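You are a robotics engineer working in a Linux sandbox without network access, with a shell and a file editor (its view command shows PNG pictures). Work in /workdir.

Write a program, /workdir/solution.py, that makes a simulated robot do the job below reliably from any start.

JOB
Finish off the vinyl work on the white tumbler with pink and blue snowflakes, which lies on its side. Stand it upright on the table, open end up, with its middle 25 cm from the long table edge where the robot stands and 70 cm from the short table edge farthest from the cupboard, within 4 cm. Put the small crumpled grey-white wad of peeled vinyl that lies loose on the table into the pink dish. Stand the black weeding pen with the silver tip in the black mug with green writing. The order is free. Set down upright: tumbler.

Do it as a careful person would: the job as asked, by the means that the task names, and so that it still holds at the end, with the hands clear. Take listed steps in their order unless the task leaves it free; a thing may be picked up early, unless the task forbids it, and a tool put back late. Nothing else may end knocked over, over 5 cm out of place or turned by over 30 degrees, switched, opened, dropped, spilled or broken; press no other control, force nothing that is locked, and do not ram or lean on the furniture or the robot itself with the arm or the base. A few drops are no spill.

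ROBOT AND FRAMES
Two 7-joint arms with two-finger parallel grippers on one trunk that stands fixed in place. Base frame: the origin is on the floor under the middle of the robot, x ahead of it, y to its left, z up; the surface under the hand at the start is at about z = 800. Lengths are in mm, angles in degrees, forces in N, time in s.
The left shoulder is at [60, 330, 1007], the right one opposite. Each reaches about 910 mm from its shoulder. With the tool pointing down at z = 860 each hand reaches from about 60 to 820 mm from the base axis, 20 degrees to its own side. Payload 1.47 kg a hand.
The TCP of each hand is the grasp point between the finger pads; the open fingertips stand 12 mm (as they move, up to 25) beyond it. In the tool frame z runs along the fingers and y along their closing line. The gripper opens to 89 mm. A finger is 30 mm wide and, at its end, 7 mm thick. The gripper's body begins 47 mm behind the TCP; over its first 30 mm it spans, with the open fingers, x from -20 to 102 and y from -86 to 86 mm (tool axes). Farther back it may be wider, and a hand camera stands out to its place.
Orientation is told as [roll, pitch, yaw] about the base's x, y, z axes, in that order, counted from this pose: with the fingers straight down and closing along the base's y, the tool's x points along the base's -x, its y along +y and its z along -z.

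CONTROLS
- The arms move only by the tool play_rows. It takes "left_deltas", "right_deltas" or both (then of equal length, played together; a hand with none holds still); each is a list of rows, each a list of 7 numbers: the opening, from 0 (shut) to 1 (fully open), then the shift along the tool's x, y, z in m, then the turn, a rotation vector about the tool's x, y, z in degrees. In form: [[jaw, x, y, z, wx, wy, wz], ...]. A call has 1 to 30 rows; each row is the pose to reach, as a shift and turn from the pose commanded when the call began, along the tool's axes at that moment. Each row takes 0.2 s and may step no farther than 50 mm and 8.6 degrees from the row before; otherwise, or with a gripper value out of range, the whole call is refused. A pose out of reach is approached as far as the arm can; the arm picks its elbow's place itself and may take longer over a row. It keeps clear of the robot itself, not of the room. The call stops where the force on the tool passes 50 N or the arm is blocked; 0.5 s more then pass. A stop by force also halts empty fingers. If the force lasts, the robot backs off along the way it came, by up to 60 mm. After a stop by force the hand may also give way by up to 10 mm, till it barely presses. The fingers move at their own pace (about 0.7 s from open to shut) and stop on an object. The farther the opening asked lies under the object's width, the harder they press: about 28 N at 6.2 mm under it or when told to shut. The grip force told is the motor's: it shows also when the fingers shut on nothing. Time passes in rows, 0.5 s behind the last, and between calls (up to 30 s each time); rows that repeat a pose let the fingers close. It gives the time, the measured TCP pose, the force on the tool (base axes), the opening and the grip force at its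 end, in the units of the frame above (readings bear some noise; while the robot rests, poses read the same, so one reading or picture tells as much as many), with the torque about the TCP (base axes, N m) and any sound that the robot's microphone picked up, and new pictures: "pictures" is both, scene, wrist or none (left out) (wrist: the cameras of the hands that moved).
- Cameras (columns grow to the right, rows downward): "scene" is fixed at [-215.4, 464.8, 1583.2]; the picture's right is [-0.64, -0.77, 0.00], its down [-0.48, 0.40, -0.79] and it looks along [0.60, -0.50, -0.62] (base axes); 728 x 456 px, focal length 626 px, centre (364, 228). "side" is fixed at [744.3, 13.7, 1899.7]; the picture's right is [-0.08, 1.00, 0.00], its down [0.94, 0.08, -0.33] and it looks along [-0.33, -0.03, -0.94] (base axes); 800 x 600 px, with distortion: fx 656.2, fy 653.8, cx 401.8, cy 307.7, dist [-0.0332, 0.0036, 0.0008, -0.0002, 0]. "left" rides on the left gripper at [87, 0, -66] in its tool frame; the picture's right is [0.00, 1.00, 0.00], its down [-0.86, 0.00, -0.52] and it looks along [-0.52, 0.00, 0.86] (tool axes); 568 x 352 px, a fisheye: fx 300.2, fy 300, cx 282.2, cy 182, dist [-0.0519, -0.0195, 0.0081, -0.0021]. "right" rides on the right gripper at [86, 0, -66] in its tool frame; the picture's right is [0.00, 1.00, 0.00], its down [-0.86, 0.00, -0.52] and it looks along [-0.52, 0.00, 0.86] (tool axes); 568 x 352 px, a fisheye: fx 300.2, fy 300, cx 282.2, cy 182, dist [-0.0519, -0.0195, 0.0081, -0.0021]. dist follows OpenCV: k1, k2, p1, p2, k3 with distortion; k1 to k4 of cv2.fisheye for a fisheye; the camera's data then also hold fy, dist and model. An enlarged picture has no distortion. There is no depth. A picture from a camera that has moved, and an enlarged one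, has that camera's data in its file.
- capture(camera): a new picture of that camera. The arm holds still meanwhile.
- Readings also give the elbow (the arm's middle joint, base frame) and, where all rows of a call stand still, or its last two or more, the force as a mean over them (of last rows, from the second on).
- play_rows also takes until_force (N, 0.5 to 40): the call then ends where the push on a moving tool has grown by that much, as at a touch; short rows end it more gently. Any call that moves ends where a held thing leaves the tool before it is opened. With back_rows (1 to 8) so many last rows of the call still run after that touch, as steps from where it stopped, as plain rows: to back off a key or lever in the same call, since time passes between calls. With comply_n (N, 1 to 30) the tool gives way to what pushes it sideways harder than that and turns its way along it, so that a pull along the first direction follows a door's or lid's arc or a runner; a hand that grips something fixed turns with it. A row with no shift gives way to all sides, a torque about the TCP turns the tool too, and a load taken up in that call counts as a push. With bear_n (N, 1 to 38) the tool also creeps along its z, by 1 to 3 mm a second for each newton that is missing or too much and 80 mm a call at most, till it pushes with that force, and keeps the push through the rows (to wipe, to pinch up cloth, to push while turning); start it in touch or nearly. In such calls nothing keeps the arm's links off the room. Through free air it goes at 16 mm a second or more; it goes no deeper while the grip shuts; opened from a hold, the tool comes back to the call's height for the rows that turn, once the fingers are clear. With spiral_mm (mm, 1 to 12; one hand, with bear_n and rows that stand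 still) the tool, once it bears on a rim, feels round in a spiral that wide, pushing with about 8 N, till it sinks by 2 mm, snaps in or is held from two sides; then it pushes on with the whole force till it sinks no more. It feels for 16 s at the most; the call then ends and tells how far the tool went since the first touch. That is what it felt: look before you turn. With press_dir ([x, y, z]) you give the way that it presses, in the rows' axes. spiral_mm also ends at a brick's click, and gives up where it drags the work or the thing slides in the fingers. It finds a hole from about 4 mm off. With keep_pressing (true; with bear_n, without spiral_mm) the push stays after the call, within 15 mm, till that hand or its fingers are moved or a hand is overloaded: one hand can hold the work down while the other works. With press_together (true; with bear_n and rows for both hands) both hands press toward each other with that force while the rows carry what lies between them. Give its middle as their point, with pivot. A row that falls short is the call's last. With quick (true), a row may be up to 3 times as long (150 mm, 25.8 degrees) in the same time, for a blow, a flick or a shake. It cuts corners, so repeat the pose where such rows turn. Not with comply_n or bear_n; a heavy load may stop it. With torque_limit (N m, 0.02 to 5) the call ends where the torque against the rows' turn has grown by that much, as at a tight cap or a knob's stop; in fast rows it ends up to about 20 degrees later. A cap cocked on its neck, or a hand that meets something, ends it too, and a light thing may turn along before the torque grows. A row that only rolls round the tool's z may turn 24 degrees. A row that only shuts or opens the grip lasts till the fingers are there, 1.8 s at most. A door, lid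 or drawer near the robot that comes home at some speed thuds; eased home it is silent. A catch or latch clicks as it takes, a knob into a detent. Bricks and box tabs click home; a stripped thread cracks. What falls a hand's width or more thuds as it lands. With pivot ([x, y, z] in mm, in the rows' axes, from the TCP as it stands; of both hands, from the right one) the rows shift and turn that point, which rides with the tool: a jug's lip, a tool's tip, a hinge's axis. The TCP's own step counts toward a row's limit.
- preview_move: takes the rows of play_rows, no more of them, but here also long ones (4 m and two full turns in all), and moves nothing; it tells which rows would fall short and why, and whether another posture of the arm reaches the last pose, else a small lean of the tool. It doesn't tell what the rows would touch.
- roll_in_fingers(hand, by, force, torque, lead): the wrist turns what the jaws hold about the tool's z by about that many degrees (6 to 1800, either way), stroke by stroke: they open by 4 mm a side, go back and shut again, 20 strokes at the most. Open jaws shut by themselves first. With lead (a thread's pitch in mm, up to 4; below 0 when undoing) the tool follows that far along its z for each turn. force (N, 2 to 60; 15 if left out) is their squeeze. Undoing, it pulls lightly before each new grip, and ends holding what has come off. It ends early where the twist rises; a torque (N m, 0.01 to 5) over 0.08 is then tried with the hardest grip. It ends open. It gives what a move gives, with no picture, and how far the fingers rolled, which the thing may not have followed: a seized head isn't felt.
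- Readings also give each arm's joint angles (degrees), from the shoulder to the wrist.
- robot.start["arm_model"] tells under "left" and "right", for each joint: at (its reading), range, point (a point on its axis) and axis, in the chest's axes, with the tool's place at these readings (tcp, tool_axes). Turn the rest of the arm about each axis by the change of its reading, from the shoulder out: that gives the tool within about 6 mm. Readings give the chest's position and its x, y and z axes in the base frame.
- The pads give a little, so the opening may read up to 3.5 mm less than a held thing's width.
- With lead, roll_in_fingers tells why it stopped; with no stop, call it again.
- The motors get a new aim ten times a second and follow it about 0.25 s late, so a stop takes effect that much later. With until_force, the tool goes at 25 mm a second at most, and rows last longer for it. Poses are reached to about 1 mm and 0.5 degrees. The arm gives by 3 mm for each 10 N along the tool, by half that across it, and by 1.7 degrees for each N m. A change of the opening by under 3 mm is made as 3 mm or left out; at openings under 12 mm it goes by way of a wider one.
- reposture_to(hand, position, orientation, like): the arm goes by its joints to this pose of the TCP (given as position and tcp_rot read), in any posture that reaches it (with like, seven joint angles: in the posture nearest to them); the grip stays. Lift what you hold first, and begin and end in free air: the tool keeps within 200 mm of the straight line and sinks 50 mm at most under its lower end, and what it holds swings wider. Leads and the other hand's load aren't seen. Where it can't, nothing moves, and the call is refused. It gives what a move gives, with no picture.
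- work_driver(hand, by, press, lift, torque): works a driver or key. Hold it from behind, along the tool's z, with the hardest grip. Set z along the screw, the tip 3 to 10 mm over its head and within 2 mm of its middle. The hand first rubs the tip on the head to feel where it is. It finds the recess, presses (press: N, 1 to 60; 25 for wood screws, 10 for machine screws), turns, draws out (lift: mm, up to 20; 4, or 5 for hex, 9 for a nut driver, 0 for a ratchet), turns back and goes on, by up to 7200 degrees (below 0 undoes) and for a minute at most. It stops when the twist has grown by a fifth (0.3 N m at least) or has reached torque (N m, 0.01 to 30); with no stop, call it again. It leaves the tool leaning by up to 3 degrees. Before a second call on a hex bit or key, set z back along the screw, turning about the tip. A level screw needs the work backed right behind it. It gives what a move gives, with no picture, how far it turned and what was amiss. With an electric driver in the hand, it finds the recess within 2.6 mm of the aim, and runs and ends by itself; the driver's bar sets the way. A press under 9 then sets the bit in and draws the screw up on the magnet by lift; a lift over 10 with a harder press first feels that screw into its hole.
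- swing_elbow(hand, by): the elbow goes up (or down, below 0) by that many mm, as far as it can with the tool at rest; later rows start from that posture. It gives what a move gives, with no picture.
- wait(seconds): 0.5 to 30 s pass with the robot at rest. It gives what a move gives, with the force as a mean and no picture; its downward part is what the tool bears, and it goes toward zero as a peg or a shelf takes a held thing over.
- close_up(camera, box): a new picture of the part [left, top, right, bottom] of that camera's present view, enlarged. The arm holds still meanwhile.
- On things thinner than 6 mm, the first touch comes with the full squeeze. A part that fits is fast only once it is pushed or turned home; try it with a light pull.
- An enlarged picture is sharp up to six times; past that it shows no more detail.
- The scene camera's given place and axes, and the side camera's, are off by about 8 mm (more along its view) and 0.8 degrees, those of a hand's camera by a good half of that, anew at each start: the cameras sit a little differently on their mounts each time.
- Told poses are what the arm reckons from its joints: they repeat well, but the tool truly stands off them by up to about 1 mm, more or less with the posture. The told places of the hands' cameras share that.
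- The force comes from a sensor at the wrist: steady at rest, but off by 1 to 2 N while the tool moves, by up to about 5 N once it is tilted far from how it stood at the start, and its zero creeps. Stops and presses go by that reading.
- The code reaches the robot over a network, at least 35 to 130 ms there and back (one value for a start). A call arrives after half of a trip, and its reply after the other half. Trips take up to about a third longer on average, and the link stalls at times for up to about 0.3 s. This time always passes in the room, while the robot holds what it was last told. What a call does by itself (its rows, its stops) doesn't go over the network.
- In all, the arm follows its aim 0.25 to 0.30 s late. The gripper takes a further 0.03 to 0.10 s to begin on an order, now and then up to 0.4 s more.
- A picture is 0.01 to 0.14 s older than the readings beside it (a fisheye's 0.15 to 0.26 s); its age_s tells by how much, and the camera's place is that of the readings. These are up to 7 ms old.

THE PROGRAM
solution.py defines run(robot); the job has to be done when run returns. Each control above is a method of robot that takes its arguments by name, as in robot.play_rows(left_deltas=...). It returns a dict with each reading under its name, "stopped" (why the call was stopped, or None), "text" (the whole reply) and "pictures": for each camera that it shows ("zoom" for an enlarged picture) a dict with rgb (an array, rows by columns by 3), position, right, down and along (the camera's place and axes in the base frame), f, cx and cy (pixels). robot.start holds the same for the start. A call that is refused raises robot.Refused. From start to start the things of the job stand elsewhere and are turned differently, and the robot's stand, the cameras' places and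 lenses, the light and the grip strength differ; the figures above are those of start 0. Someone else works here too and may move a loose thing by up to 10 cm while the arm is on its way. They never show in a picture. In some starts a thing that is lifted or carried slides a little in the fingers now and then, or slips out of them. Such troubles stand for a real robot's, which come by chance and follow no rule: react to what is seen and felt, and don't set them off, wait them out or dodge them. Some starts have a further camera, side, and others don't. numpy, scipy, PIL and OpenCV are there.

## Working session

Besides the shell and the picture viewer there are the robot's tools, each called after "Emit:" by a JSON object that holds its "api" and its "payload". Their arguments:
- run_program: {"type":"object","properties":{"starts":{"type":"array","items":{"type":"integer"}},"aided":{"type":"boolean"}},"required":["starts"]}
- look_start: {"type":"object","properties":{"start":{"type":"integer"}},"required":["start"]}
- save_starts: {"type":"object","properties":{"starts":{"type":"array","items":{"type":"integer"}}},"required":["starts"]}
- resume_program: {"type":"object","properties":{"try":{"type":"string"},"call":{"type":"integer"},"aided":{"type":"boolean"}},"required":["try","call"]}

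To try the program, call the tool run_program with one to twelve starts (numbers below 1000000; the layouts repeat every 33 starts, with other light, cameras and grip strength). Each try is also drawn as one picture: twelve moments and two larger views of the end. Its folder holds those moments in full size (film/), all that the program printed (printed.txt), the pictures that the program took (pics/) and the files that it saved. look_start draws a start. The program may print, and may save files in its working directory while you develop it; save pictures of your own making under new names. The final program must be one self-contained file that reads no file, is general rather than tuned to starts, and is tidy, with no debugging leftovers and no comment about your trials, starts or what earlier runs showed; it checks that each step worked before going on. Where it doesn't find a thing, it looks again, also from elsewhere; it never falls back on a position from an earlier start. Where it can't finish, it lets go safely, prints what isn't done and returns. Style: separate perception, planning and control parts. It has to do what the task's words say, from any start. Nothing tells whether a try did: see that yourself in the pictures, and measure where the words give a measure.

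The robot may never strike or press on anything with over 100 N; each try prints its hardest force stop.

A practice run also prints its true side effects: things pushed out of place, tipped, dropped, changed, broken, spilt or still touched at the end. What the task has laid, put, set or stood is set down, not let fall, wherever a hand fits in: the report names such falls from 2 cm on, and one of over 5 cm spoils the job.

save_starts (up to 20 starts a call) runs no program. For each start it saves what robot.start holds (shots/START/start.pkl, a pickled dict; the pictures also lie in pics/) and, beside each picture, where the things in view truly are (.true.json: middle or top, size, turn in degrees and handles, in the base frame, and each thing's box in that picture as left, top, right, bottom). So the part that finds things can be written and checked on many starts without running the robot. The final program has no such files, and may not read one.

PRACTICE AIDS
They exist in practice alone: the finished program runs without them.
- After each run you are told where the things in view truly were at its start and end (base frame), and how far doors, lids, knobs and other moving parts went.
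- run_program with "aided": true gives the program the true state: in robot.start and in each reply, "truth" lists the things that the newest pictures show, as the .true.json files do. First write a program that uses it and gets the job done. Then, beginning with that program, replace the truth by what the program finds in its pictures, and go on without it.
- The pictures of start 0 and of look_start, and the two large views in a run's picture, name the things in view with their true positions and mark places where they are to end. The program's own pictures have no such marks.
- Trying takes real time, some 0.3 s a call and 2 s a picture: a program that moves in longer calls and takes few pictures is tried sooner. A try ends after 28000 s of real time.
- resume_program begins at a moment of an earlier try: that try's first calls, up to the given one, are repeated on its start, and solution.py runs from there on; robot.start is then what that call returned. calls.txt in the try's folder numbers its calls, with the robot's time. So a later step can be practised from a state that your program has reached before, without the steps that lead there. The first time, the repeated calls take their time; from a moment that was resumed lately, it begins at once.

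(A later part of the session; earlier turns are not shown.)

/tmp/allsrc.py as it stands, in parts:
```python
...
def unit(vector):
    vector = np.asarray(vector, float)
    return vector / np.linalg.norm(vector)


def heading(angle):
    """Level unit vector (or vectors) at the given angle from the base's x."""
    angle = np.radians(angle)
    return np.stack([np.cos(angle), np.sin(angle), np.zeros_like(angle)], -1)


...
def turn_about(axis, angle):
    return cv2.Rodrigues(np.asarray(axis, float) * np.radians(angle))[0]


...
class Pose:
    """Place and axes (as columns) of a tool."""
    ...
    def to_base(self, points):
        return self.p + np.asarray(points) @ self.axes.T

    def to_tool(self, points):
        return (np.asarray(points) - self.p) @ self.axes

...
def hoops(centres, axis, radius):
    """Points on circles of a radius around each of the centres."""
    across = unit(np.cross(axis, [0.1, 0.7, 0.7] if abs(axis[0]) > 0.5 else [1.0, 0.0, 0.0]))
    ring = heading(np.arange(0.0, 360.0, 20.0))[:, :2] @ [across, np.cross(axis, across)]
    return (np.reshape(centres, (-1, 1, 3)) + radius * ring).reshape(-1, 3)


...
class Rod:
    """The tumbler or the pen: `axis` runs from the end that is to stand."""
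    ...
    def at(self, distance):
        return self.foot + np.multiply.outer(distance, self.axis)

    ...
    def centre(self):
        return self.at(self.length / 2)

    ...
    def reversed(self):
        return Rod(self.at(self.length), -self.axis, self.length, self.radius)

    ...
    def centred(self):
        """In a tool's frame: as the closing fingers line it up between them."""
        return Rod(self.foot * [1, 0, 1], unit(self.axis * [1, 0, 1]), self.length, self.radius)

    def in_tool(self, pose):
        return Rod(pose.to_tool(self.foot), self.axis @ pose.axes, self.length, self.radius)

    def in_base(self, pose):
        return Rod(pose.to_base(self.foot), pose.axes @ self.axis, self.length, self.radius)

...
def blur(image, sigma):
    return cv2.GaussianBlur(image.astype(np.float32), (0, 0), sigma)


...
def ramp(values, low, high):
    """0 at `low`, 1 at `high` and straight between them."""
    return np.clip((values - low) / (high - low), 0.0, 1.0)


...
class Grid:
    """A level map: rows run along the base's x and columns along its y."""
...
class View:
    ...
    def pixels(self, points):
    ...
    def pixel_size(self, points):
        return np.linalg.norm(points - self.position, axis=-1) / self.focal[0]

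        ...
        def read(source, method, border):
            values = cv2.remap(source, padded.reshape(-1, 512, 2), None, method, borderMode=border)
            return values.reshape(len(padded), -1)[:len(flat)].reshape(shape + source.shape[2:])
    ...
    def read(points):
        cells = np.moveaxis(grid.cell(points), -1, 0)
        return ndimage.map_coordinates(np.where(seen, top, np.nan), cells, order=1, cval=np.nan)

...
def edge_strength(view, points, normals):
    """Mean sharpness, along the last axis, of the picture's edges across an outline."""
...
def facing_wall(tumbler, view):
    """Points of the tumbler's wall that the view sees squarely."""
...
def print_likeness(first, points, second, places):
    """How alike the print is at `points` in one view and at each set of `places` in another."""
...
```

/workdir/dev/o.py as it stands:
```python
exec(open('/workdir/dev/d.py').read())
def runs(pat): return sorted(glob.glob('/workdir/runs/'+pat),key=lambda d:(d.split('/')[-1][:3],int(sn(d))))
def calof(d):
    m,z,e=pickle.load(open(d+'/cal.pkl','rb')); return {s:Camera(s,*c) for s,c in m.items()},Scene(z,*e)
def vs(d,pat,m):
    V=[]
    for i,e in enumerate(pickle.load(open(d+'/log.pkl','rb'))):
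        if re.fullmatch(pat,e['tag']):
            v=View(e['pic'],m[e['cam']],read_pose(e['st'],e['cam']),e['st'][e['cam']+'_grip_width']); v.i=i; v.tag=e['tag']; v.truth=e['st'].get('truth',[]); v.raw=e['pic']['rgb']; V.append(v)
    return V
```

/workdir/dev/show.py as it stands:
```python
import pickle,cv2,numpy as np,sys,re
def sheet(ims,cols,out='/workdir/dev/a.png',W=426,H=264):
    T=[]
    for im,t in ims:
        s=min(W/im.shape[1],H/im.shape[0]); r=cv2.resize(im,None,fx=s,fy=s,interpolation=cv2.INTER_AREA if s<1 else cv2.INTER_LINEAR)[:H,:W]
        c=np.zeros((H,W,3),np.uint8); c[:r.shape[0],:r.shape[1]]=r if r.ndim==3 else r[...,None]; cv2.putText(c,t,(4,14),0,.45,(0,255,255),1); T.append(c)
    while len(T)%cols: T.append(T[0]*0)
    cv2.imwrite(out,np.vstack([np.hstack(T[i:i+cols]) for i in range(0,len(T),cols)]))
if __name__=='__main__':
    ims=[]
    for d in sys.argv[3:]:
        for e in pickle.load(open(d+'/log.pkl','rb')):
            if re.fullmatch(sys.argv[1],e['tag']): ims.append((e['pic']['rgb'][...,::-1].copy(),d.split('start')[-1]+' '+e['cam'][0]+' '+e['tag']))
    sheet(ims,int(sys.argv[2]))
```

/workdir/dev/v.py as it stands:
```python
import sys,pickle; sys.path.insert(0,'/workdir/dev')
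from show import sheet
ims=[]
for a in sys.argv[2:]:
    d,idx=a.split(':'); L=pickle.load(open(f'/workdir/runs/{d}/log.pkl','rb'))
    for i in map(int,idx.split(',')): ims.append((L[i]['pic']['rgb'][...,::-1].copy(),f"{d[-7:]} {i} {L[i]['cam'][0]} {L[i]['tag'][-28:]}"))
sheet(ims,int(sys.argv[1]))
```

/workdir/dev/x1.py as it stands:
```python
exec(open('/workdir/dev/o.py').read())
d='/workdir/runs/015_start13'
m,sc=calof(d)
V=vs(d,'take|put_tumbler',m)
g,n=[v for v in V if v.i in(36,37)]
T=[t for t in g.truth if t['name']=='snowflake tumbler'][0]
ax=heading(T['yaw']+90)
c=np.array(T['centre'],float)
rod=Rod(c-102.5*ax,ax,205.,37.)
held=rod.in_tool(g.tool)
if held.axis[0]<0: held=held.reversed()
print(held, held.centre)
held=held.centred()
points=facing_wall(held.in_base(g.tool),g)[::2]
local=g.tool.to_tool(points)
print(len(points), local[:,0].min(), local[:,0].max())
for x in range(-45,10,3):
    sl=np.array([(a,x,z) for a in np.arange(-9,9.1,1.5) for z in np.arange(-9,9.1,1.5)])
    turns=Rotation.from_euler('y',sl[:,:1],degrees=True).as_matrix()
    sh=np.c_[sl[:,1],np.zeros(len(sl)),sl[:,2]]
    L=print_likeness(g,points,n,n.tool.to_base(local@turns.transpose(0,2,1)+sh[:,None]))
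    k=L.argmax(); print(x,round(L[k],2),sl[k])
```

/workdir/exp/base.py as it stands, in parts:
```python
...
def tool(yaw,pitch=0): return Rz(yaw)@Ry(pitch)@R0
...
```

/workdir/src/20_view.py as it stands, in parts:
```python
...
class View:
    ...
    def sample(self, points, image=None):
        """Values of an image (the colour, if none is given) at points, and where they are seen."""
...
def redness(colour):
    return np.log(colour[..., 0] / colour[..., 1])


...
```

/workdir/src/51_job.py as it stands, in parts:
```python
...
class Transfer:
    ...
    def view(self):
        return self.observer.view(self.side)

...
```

```bash
cd /workdir && for d in runs/0{08,09,10,11,12,15}_*; do [ -f $d/trace.txt ] && grep -h -B1 -A0 '^tumbler_in_hand' $d/trace.txt | grep tumbler_in_hand | sed "s|^|$(basename $d) |" | cut -c1-120; [ -f $d/trace.txt ] && grep 'IN tumbler' $d/trace.txt | awk '{$1=$1};1' | sed 's/IN tumbler//' | sed -n '1p;2p;$p' | tr '\n' '|'; echo; done 2>/dev/null | grep -v '^$' | head -70
```

```text
 245.3 [ -3.5 -35.7 49.3] tilt 90 tool -5.0 w 0.0 z 788.0| 252.0 [-81.8 207.6 167.8] tilt 90 tool -5.1 w 0.0 z 788.0| 350.4 [-5.2 -0.9 6.2] tilt 0 tool 85.1 w 88.3 z 800.0|
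 312.4 [-6.8 0.4 5.7] tilt 90 tool -5.1 w 73.6 z 800.0| 318.9 [-7.4 -0. 6. ] tilt 90 tool -4.7 w 73.6 z 813.0| 383.6 [-30.3 -0.2 13.2] tilt 0 tool 85.1 w 88.7 z 800.0|
 225.4 [-8.4 0.2 5.3] tilt 90 tool -4.7 w 73.6 z 798.0| 232.1 [-8.1 -0.1 5.9] tilt 90 tool -4.3 w 73.6 z 907.0| 306.4 [-7.5 -0. 6.3] tilt 0 tool 85.0 w 88.8 z 800.0|
 198.2 [-7.4 -0. 6.1] tilt 90 tool -5.2 w 73.7 z 799.0| 200.3 [-7.3 0.4 6.5] tilt 90 tool -5.1 w 73.7 z 828.0| 224.6 [-7.3 -4.1 7.8] tilt 0 tool 85.1 w 88.9 z 800.0|
 220.9 [-7. 0.1 5.2] tilt 90 tool -5.1 w 73.6 z 799.0| 227.7 [-7. 0.3 4.7] tilt 90 tool -5.0 w 73.6 z 909.0| 323.6 [-8.4 0.3 6.1] tilt 0 tool nan w 88.8 z 800.0|
 232.6 [-7.7 -0.2 4.9] tilt 90 tool -0.1 w 73.6 z 800.0| 239.4 [-8.2 -0.3 6.6] tilt 87 tool 0.2 w 73.6 z 900.0| 313.5 [-10.6 -4. 12.7] tilt 0 tool 85.3 w 88.7 z 800.0|
 258.1 [-7.3 0.4 5.3] tilt 90 tool -4.8 w 73.7 z 798.0| 263.2 [ 22.7 30.2 113.9] tilt 90 tool -4.8 w 0.0 z 796.0| 348.7 [-7.9 0.3 3.9] tilt 0 tool 85.0 w 88.7 z 800.0|
 238.5 [-8. 0.2 6.2] tilt 90 tool -5.0 w 73.4 z 798.0| 240.2 [-8.4 -0.5 6.7] tilt 90 tool -4.9 w 73.4 z 826.0| 262.5 [-8.1 -0.1 5.7] tilt 0 tool 85.0 w 88.7 z 800.0|
010_start0 tumbler_in_hand -> Rod[-7.1  0.   5.5] b0 z-0.10 (0.952 [0.8 0.  0. ]) 
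 [ 0.3 0.1 38.4] tilt 90 z 799.0| [-0.6 0.9 45.6] tilt 90 z 800.0| [-7.3 0.1 8.4] tilt 0 z 800.0|
011_start0 tumbler_in_hand -> Rod[-10.9   0.    7.5] b0 z-0.14 (0.922 [ 3.  -3.8  1.5]) 
 [-4. 1. 7.9] tilt 90 z 829.0| [-7.7 0.6 8.5] tilt 4 z 833.0| [-6.9 0.3 8.5] tilt 1 z 800.0|
011_start1 tumbler_in_hand -> None (0.489 [ 2.2  8.2 -9. ]) 
011_start1 tumbler_in_hand -> Rod[-12.9   0.    7.1] b0 z-0.17 (0.982 [0. 0. 0.]) 
 [-5.6 -1.1 6. ] tilt 90 z 829.0| [-20.3 2.5 30.6] tilt 21 z 808.0| [-12.5 -0. 9. ] tilt 0 z 800.0|
011_start2 tumbler_in_hand -> Rod[-8.3  0.   5.2] b0 z-0.08 (0.97 [ 0.  -0.8 -0.8]) 
 [-2.9 0.3 41.5] tilt 90 z 797.0| [-3.4 0.3 41.2] tilt 90 z 797.0| [-8.9 -0.2 6.1] tilt 0 z 800.0|
011_start3 tumbler_in_hand -> Rod[-8.9  0.   6.2] b0 z-0.09 (0.943 [ 0.  -0.8  0. ]) 
 [-9.2 -0.7 8.7] tilt 90 z 826.0| [-8.9 0.1 8.1] tilt 4 z 832.0| [-7.6 0.6 8.2] tilt 0 z 800.0|
011_start4 tumbler_in_hand -> Rod[-7.9  0.   5.8] b0 z-0.09 (0.953 [ 0.  -0.8  0. ]) 
 [-4.8 -0.1 6.5] tilt 90 z 830.0| [-5.5 -0.3 5.9] tilt 0 z 832.0| [-4.7 -0.7 6. ] tilt 0 z 800.0|
011_start5 tumbler_in_hand -> Rod[-6.5  0.   6.4] b0 z-0.11 (0.937 [0.8 0.  0. ]) 
 [-6.6 0.1 4. ] tilt 90 z 829.0| [ 9.5 35.1 79.1] tilt 90 z 796.0| [-7.4 0.2 5.7] tilt 0 z 800.0|
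012_start4 tumbler_in_hand -> Rod[-7.   0.   6.1] b0 z-0.09 (0.946 [0. 0. 0.]) 
 [-4.7 0.7 6.1] tilt 90 z 828.0| [-5.2 0.2 5.2] tilt 0 z 831.0| [-4.6 -0.1 5.4] tilt 0 z 800.0|
012_start5 tumbler_in_hand -> Rod[-8.2  0.   5.1] b0 z-0.09 (0.926 [ 0.  -0.8 -0.8]) 
 [-6.9 -0. 5.6] tilt 90 z 829.0| [14.4 40.1 79.6] tilt 90 z 800.0| [-8.4 -0.1 5.9] tilt 0 z 800.0|
012_start6 tumbler_in_hand -> Rod[-9.1  0.   5.2] b0 z-0.10 (0.959 [ 0.8 -1.5  0. ]) 
 [-4.2 -0.3 5.2] tilt 90 z 828.0| [-4.8 0. 5.1] tilt 0 z 833.0| [-3.6 -0.1 5.3] tilt 0 z 800.0|
012_start7 tumbler_in_hand -> Rod[-9.3  0.   5.1] b0 z0.00 (0.947 [ 0.  -2.2  0. ]) 
 [-5.9 0.6 5. ] tilt 90 z 829.0| [-5.4 -0. 5.1] tilt 0 z 832.0| [-5.4 0.2 5.3] tilt 0 z 800.0|
012_start8 tumbler_in_hand -> Rod[-10.5   0.    4.9] b0 z0.00 (0.897 [ 0.  -2.2  0. ]) 
 [-6.9 0.3 4.7] tilt 90 z 828.0| [-6.4 0. 4.3] tilt 0 z 831.0| [-6.4 -0.1 4.2] tilt 0 z 800.0|
012_start9 tumbler_in_hand -> Rod[-8.2  0.   4.5] b0 z0.00 (0.957 [ 0.  -1.5 -0.8]) 
 [-7.4 1.5 6.5] tilt 90 z 827.0| [-7. 0.1 5.9] tilt 1 z 832.0| [-4.3 -0.3 5.4] tilt 0 z 800.0|
015_start10 tumbler_in_hand -> Rod[-8.8  0.   5.7] b0 z-0.11 (0.876 [ 1.5 -2.2  0. ]) 
 [-4.6 -0. 7.2] tilt 90 z 829.0| [23.7 32.8 67.3] tilt 90 z 798.0| [-1.6 0.3 9.5] tilt 2 z 800.0|
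015_start11 tumbler_in_hand -> Rod[-15.2   0.    7.2] b0 z-0.17 (0.887 [ 5.2 -8.2  1.5]) 
 [-9.8 -0.2 6. ] tilt 90 z 828.0| [-16.7 0.4 9.3] tilt 5 z 819.0| [-16.1 -0.1 9.2] tilt 0 z 800.0|
015_start12 tumbler_in_hand -> Rod[-9.7  0.   5. ] b0 z-0.06 (0.937 [-1.5 -2.2 -0.8]) 
 [-5.5 0.3 5.2] tilt 90 z 829.0| [-5.2 0.1 4.9] tilt 0 z 833.0| [-4.3 -0.4 5.6] tilt 0 z 800.0|
015_start13 tumbler_in_hand -> Rod[-22.9   0.    6.3] b0 z-0.14 (0.73 [  3.  -15.8   0. ]) 
 [-6.9 0.2 6.1] tilt 90 z 829.0| [-40.8 0.3 7.4] tilt 5 z 799.0| [-40.9 -0.4 7.5] tilt 7 z 799.0|
015_start14 tumbler_in_hand -> Rod[-8.   0.   5.9] b0 z-0.09 (0.954 [ 0.  -0.8  0. ]) 
 [-4.2 -0.1 6.9] tilt 90 z 829.0| [-3.6 0.1 6.8] tilt 0 z 835.0| [-3.5 0.2 6.7] tilt 0 z 800.0|
015_start15 tumbler_in_hand -> Rod[-9.  0.  4.] b0 z0.00 (0.955 [ 0.  -1.5 -1.5]) 
 [-4.1 -1.4 7. ] tilt 90 z 828.0| [-3. -0.4 7.6] tilt 0 z 838.0| [-2.4 -0.6 7.6] tilt 0 z 800.0|
```

```bash
cd /workdir && cat >> dev/x1.py <<'E'
def unwrap(view,rod):
    toward=view.position-rod.foot; toward=unit(toward-(toward@rod.axis)*rod.axis)
    ring=heading(np.arange(-60,60.1,.75))[:,:2]@[toward,np.cross(rod.axis,toward)]
    P=rod.at(np.arange(215,40,-.5))[:,None]+rod.radius*ring
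    c,s=view.sample(P); r,_=view.sample(P,redness(view.colour))
    im=np.clip(c*(200/np.percentile(c,95)),0,255)*(0.4+0.6*s[...,None])
    return np.hstack([im,np.repeat(np.clip(128+400*r,0,255)[...,None],3,2)*(0.4+0.6*s[...,None])])
A=[unwrap(g,held.in_base(g.tool))]
for a in(0,-4,4):
    A.append(unwrap(n,held.in_base(Pose(np.array([-34,0,1.3]),Rotation.from_euler('y',a,degrees=True).as_matrix())).in_base(n.tool)))
cv2.imwrite('/workdir/dev/a.png',np.hstack(A)[...,::-1].astype(np.uint8))
E
python3 dev/x1.py | tail -1; cat src/20_view.py | sed -n 1,130p
```

```text
9 0.42 [ 9.   9.  -7.5]
# ---------------------------------------------------------------------------
# Perception: pictures and maps
# ---------------------------------------------------------------------------

def blur(image, sigma):
    return cv2.GaussianBlur(image.astype(np.float32), (0, 0), sigma)


def masked_blur(image, mask, sigma):
    """Local mean of an image over the pixels of a mask."""
    weight = mask.astype(np.float32)
    if image.ndim == 3:
        return blur(image * weight[..., None], sigma) / (blur(weight, sigma)[..., None] + 1e-6)
    return blur(image * weight, sigma) / (blur(weight, sigma) + 1e-6)


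def ramp(values, low, high):
    """0 at `low`, 1 at `high` and straight between them."""
    return np.clip((values - low) / (high - low), 0.0, 1.0)


def disc(radius):
    return cv2.getStructuringElement(cv2.MORPH_ELLIPSE, (2 * int(radius) + 1,) * 2)


def best_cell(score):
    return np.array(np.unravel_index(np.argmax(score), score.shape))


class Grid:
    """A level map: rows run along the base's x and columns along its y."""

    def __init__(self, low, high, step):
        self.low, self.step = np.array(low[:2], float), float(step)
        self.shape = tuple(int(n) + 1 for n in (np.array(high[:2]) - self.low) / step)

    @classmethod
    def around(cls, centre, reach, step):
        return cls(centre[:2] - reach, centre[:2] + reach, step)

    def at_step(self, step):
        return Grid(self.low, self.place(np.subtract(self.shape, 1), 0.0), step)

    def place(self, cells, z):
        level = self.low + self.step * np.asarray(cells, float)
        return np.concatenate([level, np.full(level.shape[:-1] + (1,), z)], -1)

    def cell(self, points):
        return (np.asarray(points)[..., :2] - self.low) / self.step

    def points(self, z):
        return self.place(np.moveaxis(np.indices(self.shape), 0, -1), z)


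@dataclass
class Camera:
    """What is learnt about a hand's camera.

    `mount` (shift and turn in the tool's axes) corrects its told place and
    `tint` is the colour that it gives to the grey table.
    """
    side: str
    mount: np.ndarray = field(default_factory=lambda: np.zeros(6))
    tint: np.ndarray = None


class View:
    """A picture of a hand's camera; in `colour` the table is about (1, 1, 1)."""

    def __init__(self, picture, camera, tool, opening):
        self.camera, self.tool = camera, tool
        self.height, self.width = picture["rgb"].shape[:2]
        self.focal = np.array([picture["f"], picture.get("fy", picture["f"])], float)
        self.middle = np.array([picture["cx"], picture["cy"]], float)
        self.lens = picture["dist"] if picture.get("model") == "fisheye" else None
        told = np.column_stack([picture[name] for name in ("right", "down", "along")])
        self.told = Pose(np.array(picture["position"], float),
                         Rotation.from_matrix(told).as_matrix())
        self.clear = self.clear_pixels(opening)
        self.colour = self.balanced(picture["rgb"].astype(np.float32) + 2.0)

    def frame(self, mount=None):
        mount = self.camera.mount if mount is None else mount
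        return Pose(self.told.p + self.tool.axes @ mount[:3],
                    turn_about(self.tool.axes @ mount[3:], 1.0) @ self.told.axes)

    @property
    def position(self):
        return self.frame().p

    def pixels(self, points):
        local = self.frame().to_tool(points)
        if self.lens is None:
            scale = 1.0 / np.maximum(local[..., 2], 1e-3)
        else:
            radius = np.hypot(local[..., 0], local[..., 1]) + 1e-9
            angle = np.minimum(np.arctan2(radius, local[..., 2]), 1.4)
            scale = angle * np.polyval([*self.lens[::-1], 1.0], angle ** 2) / radius
        return local[..., :2] * scale[..., None] * self.focal + self.middle

    def rays(self, pixels):
        """Directions in the camera's own axes."""
        flat = (np.asarray(pixels, float) - self.middle) / self.focal
        if self.lens is not None:
            angles = np.linspace(0.0, 1.3, 200)
            radius = np.linalg.norm(flat, axis=-1) + 1e-9
            angle = np.interp(radius, angles * np.polyval([*self.lens[::-1], 1.0], angles ** 2),
                              angles)
            flat = flat * (np.tan(angle) / radius)[..., None]
        return np.concatenate([flat, np.ones(flat.shape[:-1] + (1,))], -1)

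    def ground(self, rays, z, mount=None):
        """Where rays meet a level plane."""
        frame = self.frame(mount)
        rays = rays @ frame.axes.T
        return frame.p + rays * ((z - frame.p[2]) / np.minimum(rays[..., 2:], -1e-3))

    def behind(self, points, z):
        """The places on a level plane that the points hide."""
        rays = points - self.position
        return self.position + rays * ((z - self.position[2]) / np.minimum(rays[..., 2:], -1e-3))

    def pixel_size(self, points):
        return np.linalg.norm(points - self.position, axis=-1) / self.focal[0]

    def clear_pixels(self, opening):
        """Marks what is neither the lens's dark rim nor the camera's own fingers."""
        clear = np.ones((self.height, self.width), np.uint8)
        for sign in (1.0, -1.0):
            for box in finger_boxes(opening):
```

View /workdir/dev/a.png

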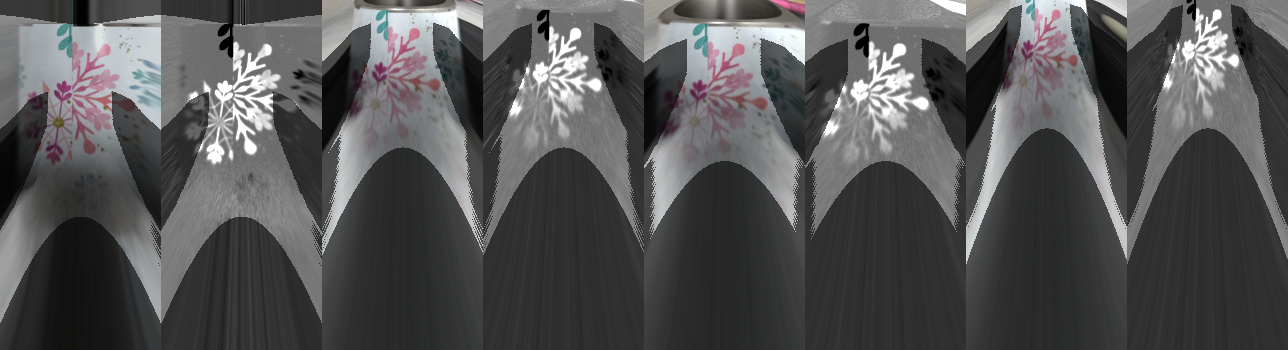

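```bash
cd /workdir && cat > dev/x1.py <<'E'
exec(open('/workdir/dev/o.py').read())
def tih(gripped, now, held, lo, pen=0.004):
    points = facing_wall(held.in_base(gripped.tool), gripped)
    local = gripped.tool.to_tool(points)
    k=local[:,0]>lo; points,local=points[k],local[k]
    if lo<-50: points,local=points[::2],local[::2]
    best = np.zeros(3)
    for step, counts in ((3.0, (9, 14, 5)), (0.75, (4, 4, 4))):
        slides = best + step * np.array(list(itertools.product(*(range(-n, n + 1) for n in counts))))
        turns = Rotation.from_euler("y", slides[:, :1], degrees=True).as_matrix()
        shifts = np.c_[slides[:, 1], np.zeros(len(slides)), slides[:, 2]]
        places = now.tool.to_base(local @ turns.transpose(0, 2, 1) + shifts[:, None])
        likeness = print_likeness(gripped, points, now, places)
        k = np.argmax(likeness - pen * np.linalg.norm(slides * [1.0, 0.5, 1.0], axis=1))
        best = slides[k]
    return len(points),round(likeness[k],2),best
for d in runs('015_*')+runs('011_start[01]'):
    m,sc=calof(d)
    V=vs(d,'take|put_tumbler',m)
    for j,n in enumerate(V):
        if n.tag!='put_tumbler': continue
        g=V[j-1]
        T=[t for t in g.truth if t['name']=='snowflake tumbler'][0]
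        T2=[t for t in n.truth if t['name']=='snowflake tumbler'][0]
        ax=heading(T['yaw']+90); c=np.array(T['centre'],float)
        held=Rod(c-102.5*ax,ax,205.,37.).in_tool(g.tool)
        if held.axis[0]<0: held=held.reversed()
        held=held.centred()
        print(d[-8:],n.tool.to_tool(T2['centre'])-held.centre,T2['tilt'],*[tih(g,n,held,lo) for lo in(-99,20,35)])
E
python3 dev/x1.py
```

```text
_start10 [-0.48  0.5   3.14] 3 (164, np.float64(0.89), array([ 0.75, -3.75,  0.  ])) (300, np.float64(0.9), array([ 0.75, -3.  ,  0.  ])) (259, np.float64(0.92), array([ 1.5 , -3.  ,  0.75]))
_start11 [-6.72  0.37  3.75] 5 (195, np.float64(0.91), array([ 5.25, -7.5 ,  0.75])) (281, np.float64(0.9), array([ 5.25, -7.5 ,  0.75])) (218, np.float64(0.94), array([ 5.25, -7.5 ,  0.75]))
_start12 [-0.73  0.05 -0.62] 0 (217, np.float64(0.92), array([ 0.  , -0.75,  0.  ])) (322, np.float64(0.93), array([ 0.  , -0.75,  0.  ])) (259, np.float64(0.94), array([ 0.  , -0.75,  0.  ]))
_start13 [-33.53   0.34   0.88] 5 (271, np.float64(0.71), array([  6.75, -12.  ,   1.5 ])) (314, np.float64(0.77), array([  4.5, -13.5,   0. ])) (250, np.float64(0.82), array([  4.5, -13.5,   0. ]))
_start14 [0.34 0.12 0.17] 0 (180, np.float64(0.97), array([ 0.  , -0.75,  0.  ])) (309, np.float64(0.97), array([ 0.  , -0.75,  0.  ])) (251, np.float64(0.97), array([ 0.  , -0.75,  0.  ]))
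_start15 [ 0.16 -0.42  0.43] 0 (269, np.float64(0.94), array([ 0.75, -0.75, -1.5 ])) (365, np.float64(0.95), array([ 0.75, -0.75, -1.5 ])) (300, np.float64(0.94), array([ 0.75, -0.75, -0.75]))
1_start0 [-3.76 -0.65  0.16] 1 (246, np.float64(0.92), array([ 3., -3.,  0.])) (330, np.float64(0.93), array([ 2.25, -3.75,  0.  ])) (268, np.float64(0.94), array([ 1.5 , -4.5 , -0.75]))
1_start1 [-14.64   2.46  24.04] 21 (162, np.float64(0.5), array([ 5.25, -2.25, -3.  ])) (289, np.float64(0.47), array([ 4.5, -1.5, -4.5])) (234, np.float64(0.48), array([ 6.75,  0.  , -1.5 ]))
1_start1 [-1.01  0.18 -3.53] 0 (398, np.float64(0.9), array([0., 0., 0.])) (615, np.float64(0.86), array([-0.75,  0.  ,  0.  ])) (97, np.float64(0.7), array([-7.5 , 17.25, 11.25]))
```

```bash
cd /workdir && cat > dev/x2.py <<'E'
exec(open('/workdir/dev/o.py').read())
d='/workdir/runs/015_start13'
m,sc=calof(d)
g,n=[v for v in vs(d,'take|put_tumbler',m) if v.i in(36,37)]
ims=[]
for v in(g,n):
    T=[t for t in v.truth if t['name']=='snowflake tumbler'][0]; print(T)
    c=v.tool.to_tool(T['centre']); im=cv2.resize(v.raw,None,fx=1.2,fy=1.2).copy()
    for a,col in((0,(255,0,0)),(5,(0,255,0)),(10,(0,0,255))):
        ax=np.array([np.cos(np.radians(a)),0,-np.sin(np.radians(a))])
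        for p in v.pixels(v.tool.to_base(hoops(c+102.5*ax,ax,37.))): cv2.circle(im,tuple(int(x*1.2) for x in p),2,col,-1)
    ims.append(im)
cv2.imwrite('/workdir/dev/a.png',np.hstack(ims)[...,::-1])
E
python3 dev/x2.py
```

```text
{'name': 'snowflake tumbler', 'centre': [637.0, 162.0, 837.0], 'size': [74.0, 74.0, 205.0], 'yaw': -111.0, 'tilt': 90, 'foot_top_z': [800.0, 874.0]}
{'name': 'snowflake tumbler', 'centre': [432.0, 294.0, 905.0], 'size': [74.0, 74.0, 205.0], 'yaw': -5.0, 'tilt': 5, 'foot_top_z': [799.0, 1011.0]}
```

View /workdir/dev/a.png

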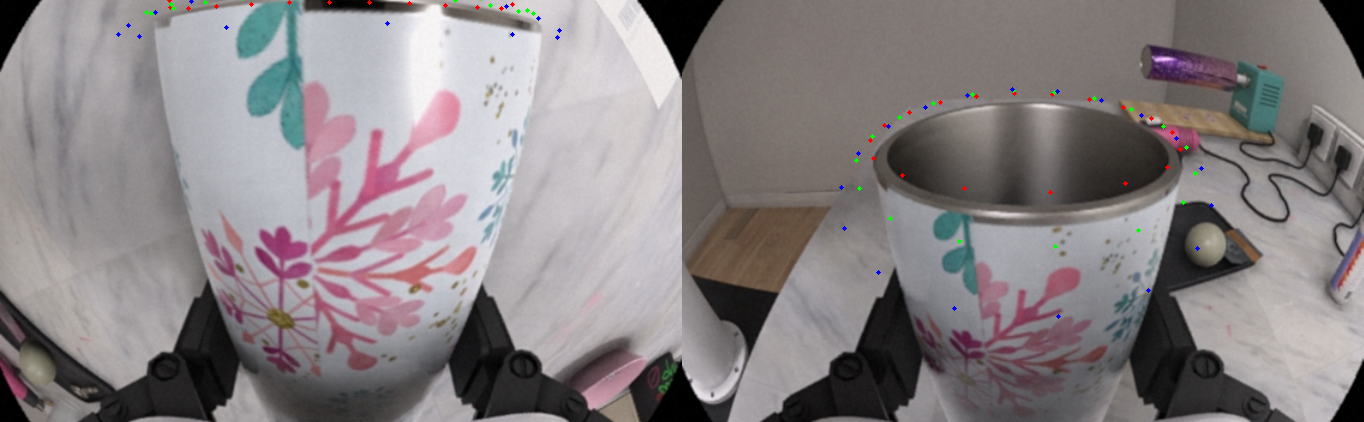

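```bash
cd /workdir && cat > dev/x1.py <<'E'
exec(open('/workdir/dev/o.py').read())
import sys
def tih(gripped, now, held, lo, hi, sg, pen=0.002, ny=0):
    points = facing_wall(held.in_base(gripped.tool), gripped)
    local = gripped.tool.to_tool(points)
    k=(local[:,0]>lo); points,local=points[k],local[k]
    def image(v,size):
        r=np.clip(redness(v.colour),-.3,.3)
        return blur(r,max(.6,1.2/size))-(blur(r,sg/size) if sg else 0)
    wanted=gripped.sample(points,image(gripped,np.median(gripped.pixel_size(points))))[0]
    im=image(now,np.median(gripped.pixel_size(points)))
    def like(places):
        values,seen=now.sample(places,im)
        share = seen / (seen.sum(axis=-1, keepdims=True) + 1e-6)
        w, values = (v - (v * share).sum(axis=-1, keepdims=True) for v in (wanted, values))
        spreads = [(v ** 2 * share).sum(axis=-1) + 1e-4 for v in (w, values)]
        return (w * values * share).sum(axis=-1) / np.sqrt(spreads[0] * spreads[1])* ramp(seen.mean(axis=-1), 0.2, 0.4)
    best = np.zeros(3)
    for step, counts in ((2.0, (8, 22, 6)), (0.5, (4, 4, 4))):
        slides = best + step * np.array(list(itertools.product(*(range(-n, n + 1) for n in counts))))
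        turns = Rotation.from_euler("y", slides[:, :1], degrees=True).as_matrix()
        shifts = np.c_[slides[:, 1], np.zeros(len(slides)), slides[:, 2]]
        likeness = like(now.tool.to_base(local @ turns.transpose(0, 2, 1) + shifts[:, None]))
        k = np.argmax(likeness - pen * np.linalg.norm(slides * [1.0, 0.5, 1.0], axis=1))
        best = slides[k]
    return '%.2f %s'%(likeness[k],best)
for d in runs('015_start1[0-3]')+runs('011_start[01]'):
    m,sc=calof(d)
    V=vs(d,'take|put_tumbler',m)
    for j,n in enumerate(V):
        if n.tag!='put_tumbler': continue
        g=V[j-1]
        T=[t for t in g.truth if t['name']=='snowflake tumbler'][0]
        T2=[t for t in n.truth if t['name']=='snowflake tumbler'][0]
        ax=heading(T['yaw']+90); c=np.array(T['centre'],float)
        held=Rod(c-102.5*ax,ax,205.,37.).in_tool(g.tool)
        if held.axis[0]<0: held=held.reversed()
        held=held.centred()
        print(d[-8:],(n.tool.to_tool(T2['centre'])-held.centre).round(0),T2['tilt'],*[tih(g,n,held,lo,0,sg) for lo,sg in((20,0),(20,8),(20,4))],sep=' | ')
E
python3 dev/x1.py
```

```text
_start10 | [-0.  0.  3.] | 3 | 0.92 [ 1. -3.  0.] | 0.87 [ 1. -3.  0.] | 0.82 [ 1. -3.  0.]
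_start11 | [-7.  0.  4.] | 5 | 0.89 [ 6.  -7.   1.5] | 0.78 [ 6.5 -6.5  2. ] | 0.69 [ 7. -6.  2.]
_start12 | [-1.  0. -1.] | 0 | 0.93 [-0.5 -1.  -0.5] | 0.88 [-1.  -1.  -1.5] | 0.81 [-1.  -1.  -1.5]
_start13 | [-34.   0.   1.] | 5 | 0.68 [  7.  -11.5   2. ] | 0.48 [14.  -3.5  5. ] | 0.35 [17.  0.  6.]
1_start0 | [-4. -1.  0.] | 1 | 0.93 [ 2.  -4.5  0. ] | 0.88 [ 2.  -4.5  0. ] | 0.85 [ 2.  -4.5  0. ]
1_start1 | [-15.   2.  24.] | 21 | 0.47 [  0.    6.5 -10. ] | 0.35 [  1.5   7.5 -10. ] | 0.25 [-3.  20.   8.5]
1_start1 | [-1.  0. -4.] | 0 | 0.86 [-1.5  0.5 -1. ] | 0.74 [-1.5  0.5 -1. ] | 0.60 [-1.5  0.5 -1. ]
```

```bash
cd /workdir && sed -n 130,200p src/20_view.py; cat src/23_rods.py
```

```text
            for box in finger_boxes(opening):
                outline = self.pixels(self.tool.to_base(box * [1.0, sign, 1.0]))
                outline = np.clip(outline, -2e4, 2e4).astype(np.int32)
                cv2.fillConvexPoly(clear, cv2.convexHull(outline), 0)
        if self.lens is not None:
            rows, columns = np.indices(clear.shape)
            clear[np.hypot(columns - self.width / 2, rows - self.height / 2) > 282.0] = 0
        return clear

    def balanced(self, rgb):
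        """Divides the picture by its commonest light grey, which is the table's."""
        def common_grey(colours, spread):
            light = lightness(colours)
            usable = (light > 0.5 * np.percentile(light, 85)) & (saturation(colours) < spread)
            return np.median(colours[usable] if usable.sum() > 20 else colours, axis=0)
        colours = rgb[self.clear > 0][::7] if self.clear.sum() > 500 else rgb.reshape(-1, 3)
        if self.camera.tint is None:
            grey = common_grey(colours, 0.3)
            self.camera.tint = grey / grey.mean()
        return rgb / (self.camera.tint * common_grey(colours / self.camera.tint, 0.1).mean())

    def sample(self, points, image=None):
        """Values of an image (the colour, if none is given) at points, and where they are seen."""
        pixels = self.pixels(points).astype(np.float32)
        shape, flat = pixels.shape[:-1], pixels.reshape(-1, 2)
        padded = np.full((-(-len(flat) // 512) * 512, 2), -9.0, np.float32)
        padded[:len(flat)] = np.clip(flat, -9.0, 9e3)

        def read(source, method, border):
            values = cv2.remap(source, padded.reshape(-1, 512, 2), None, method, borderMode=border)
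            return values.reshape(len(padded), -1)[:len(flat)].reshape(shape + source.shape[2:])
        values = read(self.colour if image is None else image, cv2.INTER_LINEAR,
                      cv2.BORDER_REPLICATE)
        return values, read(self.clear, cv2.INTER_NEAREST, cv2.BORDER_CONSTANT) > 0

    def map(self, grid, z):
        """The colours on a level plane, and where the plane is seen."""
        middle = grid.place(np.array(grid.shape) / 2, z)
        pixels_per_cell = grid.step / self.pixel_size(middle)
        image = blur(self.colour, 0.4 * pixels_per_cell) if pixels_per_cell > 1.5 else self.colour
        return self.sample(grid.points(z), image)


def finger_boxes(opening):
    """Corners of boxes that cover one finger and its links, in the tool's frame."""
    pad, tip = opening / 2, fingertip_reach(opening)
    return [np.array(list(itertools.product(*spans))) for spans in (
        ((-17.0, 17.0), (pad - 2.5, pad + 10.0), (tip - 55.0, tip + 4.0)),
        ((-17.0, 17.0), (pad - 2.5, pad + 16.0), (tip - 55.0, tip - 11.0)),
        ((-15.0, 15.0), (pad - 6.0, pad + 23.0), (tip - 60.0, tip - 36.0)),
        ((-15.0, 15.0), (pad - 14.0, pad + 34.0), (tip - 75.0, tip - 48.0)))]


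def lightness(colour):
    return colour.mean(axis=-1)


def redness(colour):
    return np.log(colour[..., 0] / colour[..., 1])


def blueness(colour):
    return np.log(colour[..., 2] / colour[..., 1])


def saturation(colour):
    return np.ptp(np.log(colour), axis=-1)


def darkness(colour):
    return ramp(lightness(colour), 0.5, 0.3)
def match_shape(values, seen, grid, z, shape, angles):
    """The best place of a level shape, as (likeness, contrast, centre, angle).

    `shape(along, across)` gives the expected values and the weight of each cell.
    """
    size = int(shape.reach / grid.step)
    offsets = np.moveaxis(np.indices((2 * size + 1,) * 2) - size, 0, -1) * grid.step
    seen = np.float32(seen)
    values = np.float32(values) * seen

    def spread(image, kernel):
        return cv2.filter2D(image, -1, np.float32(kernel), borderType=cv2.BORDER_CONSTANT)
    best = (0.0, 0.0, None, None)
    for angle in angles:
        model, weight = shape(offsets @ heading(angle)[:2], offsets @ heading(angle + 90.0)[:2])
        weight = weight / weight.sum()
        share = spread(seen, weight) + 1e-6
        mean, model_mean = spread(values, weight) / share, spread(seen, weight * model) / share
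        both = spread(values, weight * model) / share - mean * model_mean
        variance = spread(values ** 2, weight) / share - mean ** 2
        model_variance = np.maximum(spread(seen, weight * model ** 2) / share - model_mean ** 2, 1e-3)
        likeness = both / np.sqrt((np.abs(variance) + 0.005) * model_variance) * ramp(share, 0.4, 0.7)
        cell = tuple(best_cell(likeness))
        if likeness[cell] > best[0]:
            best = (float(likeness[cell]), float(both[cell] / model_variance[cell]),
                    grid.place(cell, z), float(angle))
    return best


def pen_shape(along, across):
    """The pen's darkness from above, with the tip toward negative `along`."""
    from_tip, across = along + PEN_LENGTH / 2, np.abs(across)
    radius = np.interp(from_tip, [-1, 0, 12, PEN_CONE, 126, 128, PEN_LENGTH - 1, PEN_LENGTH + 1],
                       [-2, 1.2, 4.2, PEN_RADIUS, PEN_RADIUS, 4, 4, -2])
    shade = np.interp(from_tip, [PEN_CONE - 1, PEN_CONE + 1], [0.45, 1.0])
    clip = (from_tip > 85.0) & (from_tip < 127.0) & (across > PEN_RADIUS) & (across < 11.0)
    weight = (across < 16.0) & (np.abs(along) < PEN_LENGTH / 2 + 16.0) & ~clip
    return shade * ramp(across, radius + 1.0, radius - 1.0), weight * (1.0 + 2.0 * (np.abs(along) > 42.0))


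pen_shape.reach = PEN_LENGTH / 2 + 18.0


def find_pen(views, grid, scene):
    z = scene.table_z + PEN_RADIUS

    def blackness_map(grid):
        def blackness(view):
            colour, seen = view.map(grid, z)
            return (np.clip(-np.log(colour.max(axis=-1)), 0.0, 1.4),
                    seen & bare_table(view, grid, z, scene, "pen"))
        return (*pooled(views, grid, z, blackness), grid, z)
    find_pen.info=(0,0,0,0)
    _, _, centre, angle = match_shape(*blackness_map(grid.at_step(2.0)), pen_shape, range(0, 180, 5))
    if centre is None:
        return None
    fine, turns = blackness_map(Grid.around(centre, 105.0, 1.0)), angle + np.arange(-4.0, 4.1, 1.0)
    fits = [match_shape(*fine, pen_shape, turns + flip) for flip in (0.0, 180.0)]
    likeness, contrast, centre, angle = max(fits, key=lambda fit: fit[0])
    if likeness < 0.72 or contrast < 0.5:
        return None
    pen = Rod(centre - PEN_LENGTH / 2 * heading(angle), heading(angle), PEN_LENGTH, PEN_RADIUS)

    def blackness_along(start, end):
        line = pen.at(np.arange(start, end))
        cells = fine[2].cell([line + aside * heading(angle + 90.0) for aside in (-3.0, 0.0, 3.0)])
        return ndimage.map_coordinates(fine[0], np.moveaxis(cells, -1, 0), order=1).max(axis=0)
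    barrel = np.percentile(blackness_along(PEN_CONE + 6.0, PEN_LENGTH - 12.0), 15)
    beyond = max(blackness_along(start, start + 8.0).mean() for start in (-16.0, PEN_LENGTH + 10.0))
    find_pen.info = (likeness, min(f[0] for f in fits), contrast, barrel-beyond)
    return pen if barrel - beyond > 0.6 else None


def tumbler_shape(along, across):
    inside = ramp(np.abs(across), 36.0, 26.0) * ramp(np.abs(along), 110.0, 95.0)
    return inside, 1.0 * ((np.abs(across) < 70.0) & (np.abs(along) < 135.0))


tumbler_shape.reach = 150.0


def snowflakes(colour, step):
    """High where small pink and blue-green marks lie on white; low on mere outlines."""
    white = ramp(lightness(colour), 0.55, 0.8) * ramp(saturation(colour), 0.16, 0.08)
    near_white = ramp(blur(white, 4.0 / step), 0.05, 0.25) * ramp(lightness(colour), 0.35, 0.55)
    rows, columns = np.gradient(blur(redness(colour), 1.6 / step), step)
    a, b, c = (blur(product, 5.0 / step) for product in (rows ** 2, columns ** 2, rows * columns))
    strongest = (a + b) / 2 + np.hypot((a - b) / 2, c)
    every_way = np.sqrt(np.maximum(a + b - 1.15 * strongest, 0.0))
    return ramp(every_way, 0.0015, 0.006) * blur(near_white, 3.0 / step)


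def edge_strength(view, points, normals):
    """Mean sharpness, along the last axis, of the picture's edges across an outline."""
    size = float(view.pixel_size(points.reshape(-1, 3).mean(axis=0)))
    image, gap = blur(np.log(view.colour), max(0.5, 0.6 / size)), max(1.0, 0.8 * size)
    inner, seen = view.sample(points - gap * normals, image)
    outer, _ = view.sample(points + gap * normals, image)
    step = np.tanh(np.abs(lightness(inner - outer)) / 0.12)
    return np.where(seen, step, 0.2).mean(axis=-1) / max(size, 0.8) ** 2


def flank_points(view, centres, axis):
    """Points on the two lines along which the view grazes a tumbler, and their normals."""
    toward = view.position - centres
    toward -= (toward @ axis)[:, None] * axis
    distance = np.linalg.norm(toward, axis=-1, keepdims=True)
    toward, share = toward / distance, np.minimum(TUMBLER_RADIUS / distance, 0.95)
    sideways = np.sqrt(1.0 - share ** 2) * np.cross(axis, toward)
    along = np.linspace(-85.0, 85.0, 24)[:, None] * axis
    normals = np.stack([share * toward + sideways, share * toward - sideways], 1)[:, :, None]
    return centres[:, None, None] + TUMBLER_RADIUS * normals + along, normals


def fit_lying_tumbler(views, centre, angle):
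    """Moves a guess onto the tumbler's flanks and then between its ends."""
    for turns, shifts in ((np.arange(-9.0, 9.1, 1.0), np.arange(-18.0, 18.1, 1.0)),
                          (np.arange(-1.0, 1.1, 0.25), np.arange(-1.5, 1.6, 0.5))):
        places = [centre + shifts[:, None] * heading(angle + turn + 90.0) for turn in turns]
        score = np.array([sum(edge_strength(view, *flank_points(view, centres, heading(angle + turn)))
                              .sum(axis=-1) for view in views)
                          for turn, centres in zip(turns, places)])
        turn, shift = best_cell(score)
        centre, angle = places[turn][shift], angle + turns[turn]
    fit_lying_tumbler.info = score.max() / 2 / sum(1/max(v.pixel_size(centre),.8)**2 for v in views)
    axis, arc = heading(angle), np.radians(np.linspace(-55.0, 55.0, 23))[:, None]
    arc = TUMBLER_RADIUS * (np.cos(arc) * UP + np.sin(arc) * heading(angle + 90.0))
    shifts = np.arange(-30.0, 30.1, 1.0)
    ends = [centre + (shifts[:, None, None] + sign * TUMBLER_WRAP / 2) * axis + arc for sign in (-1, 1)]
    score = sum(ndimage.gaussian_filter1d(edge_strength(view, end, axis), 1.0)
                for view in views for end in ends)
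    return centre + shifts[np.argmax(score)] * axis, axis


def find_lying_tumbler(views, grid, scene):
    """The tumbler where it lies, with either end as its foot."""
    z, grid = scene.table_z + 1.6 * TUMBLER_RADIUS, grid.at_step(2.0)

    def pattern(view):
        colour, seen = view.map(grid, z)
        return snowflakes(colour, grid.step), seen
    values, seen = pooled(views, grid, z, pattern)
    likeness, contrast, centre, angle = match_shape(
        values, seen & (scene.inside_table(grid.points(z)) > 0.0), grid, z, tumbler_shape,
        range(0, 180, 4))
    find_lying_tumbler.info = (likeness, contrast, centre, angle, values)
    if likeness < 0.55 or contrast < 0.25:
        return None
    centre = at_height(centre, scene.table_z + TUMBLER_RADIUS)
    near = sorted((view for view in views if view.sample(centre[None])[1][0]),
                  key=lambda view: view.pixel_size(centre))[:4]
    centre, axis = fit_lying_tumbler(near or views, centre, angle)
    return Rod(centre - TUMBLER_WRAP / 2 * axis, axis, TUMBLER_WRAP, TUMBLER_RADIUS)


def find_standing_tumbler(views, grid, scene):
    """The tumbler where it stands with its dark mouth up."""
    z, grid = scene.table_z + TUMBLER_LENGTH, grid.at_step(2.0)

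    def dark(view):
        colour, seen = view.map(grid, z)
        return ramp(lightness(colour), 0.7, 0.45), seen & bare_table(view, grid, z, scene, "tumbler")
    values, seen = pooled(views, grid, z, dark)
    score = (kernel_mean(values, seen, ring_kernel(grid, 0.0, TUMBLER_RADIUS - 5.0), 0.8)
             - kernel_mean(values, seen, ring_kernel(grid, TUMBLER_RADIUS, TUMBLER_RADIUS + 10.0)))
    found = peaks(score, grid, z, 0.6, 100.0, 1)
    find_standing_tumbler.info = np.nanmax(score)
    if not found:
        return None
    return Rod(at_height(found[0][1], scene.table_z), UP, TUMBLER_LENGTH, TUMBLER_RADIUS)


def foot_is_open(view, tumbler):
    """Whether a view of the foot shows the dark inside (True), the bottom (False) or neither."""
    toward = unit(view.position - tumbler.foot)
    if toward @ tumbler.axis > -0.45:
        return None
    middle = tumbler.at(5.0)
    colour, seen = view.sample(np.vstack([hoops(middle, tumbler.axis, r) for r in (6, 12, 16, 20)]))
    low, high = np.percentile(lightness(colour), [20, 85])
    foot_is_open.info = (low, high)
    if seen.mean() < 0.8 or np.median(saturation(colour)) > 0.35:
        return None
    if low < 0.24:
        return True
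    return False if low > 0.32 and high < 1.6 * low else None
```

```bash
cd /workdir && cat > dev/x1.py <<'E'
exec(open('/workdir/dev/o.py').read())
import sys,time
def mouth_fit(view, held):
    mouth=held.at(held.length); best=(0,)
    shifts=Grid((-45.,-36.),(15.,36.),1.5).points(0.)[...,[0,2,1]].reshape(-1,1,3)
    for turn in np.arange(-24.,24.1,2.):
        axis=turn_about([0,1,0],turn)@held.axis
        normals=hoops(np.zeros(3),axis,1.0)
        centres=mouth+shifts
        ok=np.abs((centres-centres[...,:1]/axis[0]*axis)[:,0,2]-held.centre[2])<16
        centres=centres[ok]
        if not len(centres): continue
        s=0
        size=float(view.pixel_size(view.tool.to_base(mouth)))
        for r,back in((34.,0.),(37.,2.)):
            s=s+edge_strength(view,view.tool.to_base(centres+r*normals-back*axis),normals@view.tool.axes.T)*0.64/2
        k=s.argmax()
        if s[k]>best[0]: best=(s[k],turn,centres[k,0]-102.5*axis-held.centre)
    return '%.2f %s %s'%(best[0],best[1],best[2].round(0))
for d in runs('015_start*')+runs('011_start[01]')+runs('012_*'):
    m,sc=calof(d)
    V=vs(d,'take|put_tumbler',m)
    for j,n in enumerate(V):
        if n.tag!='put_tumbler': continue
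        g=V[j-1]
        T=[t for t in g.truth if t['name']=='snowflake tumbler'][0]
        T2=[t for t in n.truth if t['name']=='snowflake tumbler'][0]
        ax=heading(T['yaw']+90); c=np.array(T['centre'],float)
        held=Rod(c-102.5*ax,ax,205.,37.).in_tool(g.tool)
        if held.axis[0]<0: held=held.reversed()
        held=held.centred(); t=time.time()
        print(d[-8:],(n.tool.to_tool(T2['centre'])-held.centre).round(0),T2['tilt'],mouth_fit(n,held),mouth_fit(g,held),'%.1f'%(time.time()-t),sep=' | ')
E
python3 dev/x1.py
```

```text
_start10 | [-0.  0.  3.] | 3 | 0.52 6.0 [-11.   0.   5.] | 0.44 -6.0 [-15.   0.   7.] | 1.3
_start11 | [-7.  0.  4.] | 5 | 0.63 6.0 [-8.  0.  3.] | 0.50 14.0 [-16.   0.  21.] | 0.7
_start12 | [-1.  0. -1.] | 0 | 0.52 14.0 [-5.  0. -1.] | 0.43 6.0 [-24.   0.  11.] | 0.7
_start13 | [-34.   0.   1.] | 5 | 0.69 -4.0 [-36.   0.   2.] | 0.50 18.0 [-9.  0. 22.] | 0.8
_start14 | [0. 0. 0.] | 0 | 0.45 10.0 [-13.   0.   4.] | 0.43 12.0 [-20.   0.  20.] | 1.0
_start15 | [ 0. -0.  0.] | 0 | 0.47 18.0 [-23.   0.  24.] | 0.51 10.0 [-27.   0.  12.] | 0.9
1_start0 | [-4. -1.  0.] | 1 | 0.49 10.0 [-21.   0.   3.] | 0.51 -4.0 [-44.   0.  -4.] | 1.0
1_start1 | [-15.   2.  24.] | 21 | 0.62 16.0 [-18.   0.  11.] | 0.42 10.0 [-21.   0.  18.] | 1.0
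1_start1 | [-1.  0. -4.] | 0 | 0.77 -6.0 [14.  0. 35.] | 0.73 -6.0 [14.  0. 29.] | 0.3
2_start4 | [-1.  0. -0.] | 0 | 0.46 6.0 [-12.   0.  -4.] | 0.39 8.0 [-23.   0.  13.] | 1.1
2_start5 | [-0.  0. -0.] | 0 | 0.41 8.0 [-10.   0.  13.] | 0.39 -6.0 [-33.   0. -11.] | 1.1
2_start6 | [-1.  0.  0.] | 0 | 0.51 14.0 [-1.  0. -1.] | 0.43 14.0 [-20.   0.  23.] | 1.0
2_start7 | [1. 1. 0.] | 0 | 0.45 2.0 [-45.   0.   7.] | 0.44 -14.0 [-42.   0. -26.] | 1.0
2_start8 | [ 1.  0. -0.] | 0 | 0.54 14.0 [-12.   0.  -4.] | 0.50 -14.0 [-42.   0. -23.] | 1.0
2_start9 | [-0.  0. -1.] | 1 | 0.45 -6.0 [-34.   0. -15.] | 0.45 4.0 [-31.   0.   4.] | 1.0
```

```bash
cd /workdir && grep -n 'VIEW.*\(take\|put_tumbler\)' runs/011_start1/trace.txt | tail -4 | cut -c1-110; grep 'pick tumbler' runs/011_start1/trace.txt; I=$(grep 'VIEW.*put_tumbler' runs/011_start1/trace.txt | awk '{print $2}' | tr '\n' ','); python3 dev/v.py 3 011_start1:${I%,} 015_start12:$(grep 'VIEW.*put_tumbler' runs/015_start12/trace.txt | awk '{print $2}')
```

```text
234:VIEW 45 left take bler[450,260,903]-31/0 wad[422,-130,810]109/0 dish[428,-118,815]55/0 pen[259,-443,861]51
239:VIEW 46 left take bler[450,260,903]-31/0 wad[422,-130,810]109/0 dish[428,-118,815]55/0 pen[259,-443,861]51
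247:VIEW 47 left take bler[449,261,903]-30/0 wad[422,-130,810]109/0 dish[428,-118,815]55/0 pen[259,-443,861]51
253:VIEW 48 left put_tumbler bler[430,201,932]-30/0 wad[422,-130,810]109/0 dish[428,-118,815]55/0 pen[259,-443
pick tumbler -> (left Grasp P[641.9  59.3 842.2] x-21 z158 t5 o88.8)  1.2s
pick tumbler -> (left Grasp P[447.7 254.3 916.1] x75 z75 t80 o88.8)  
```

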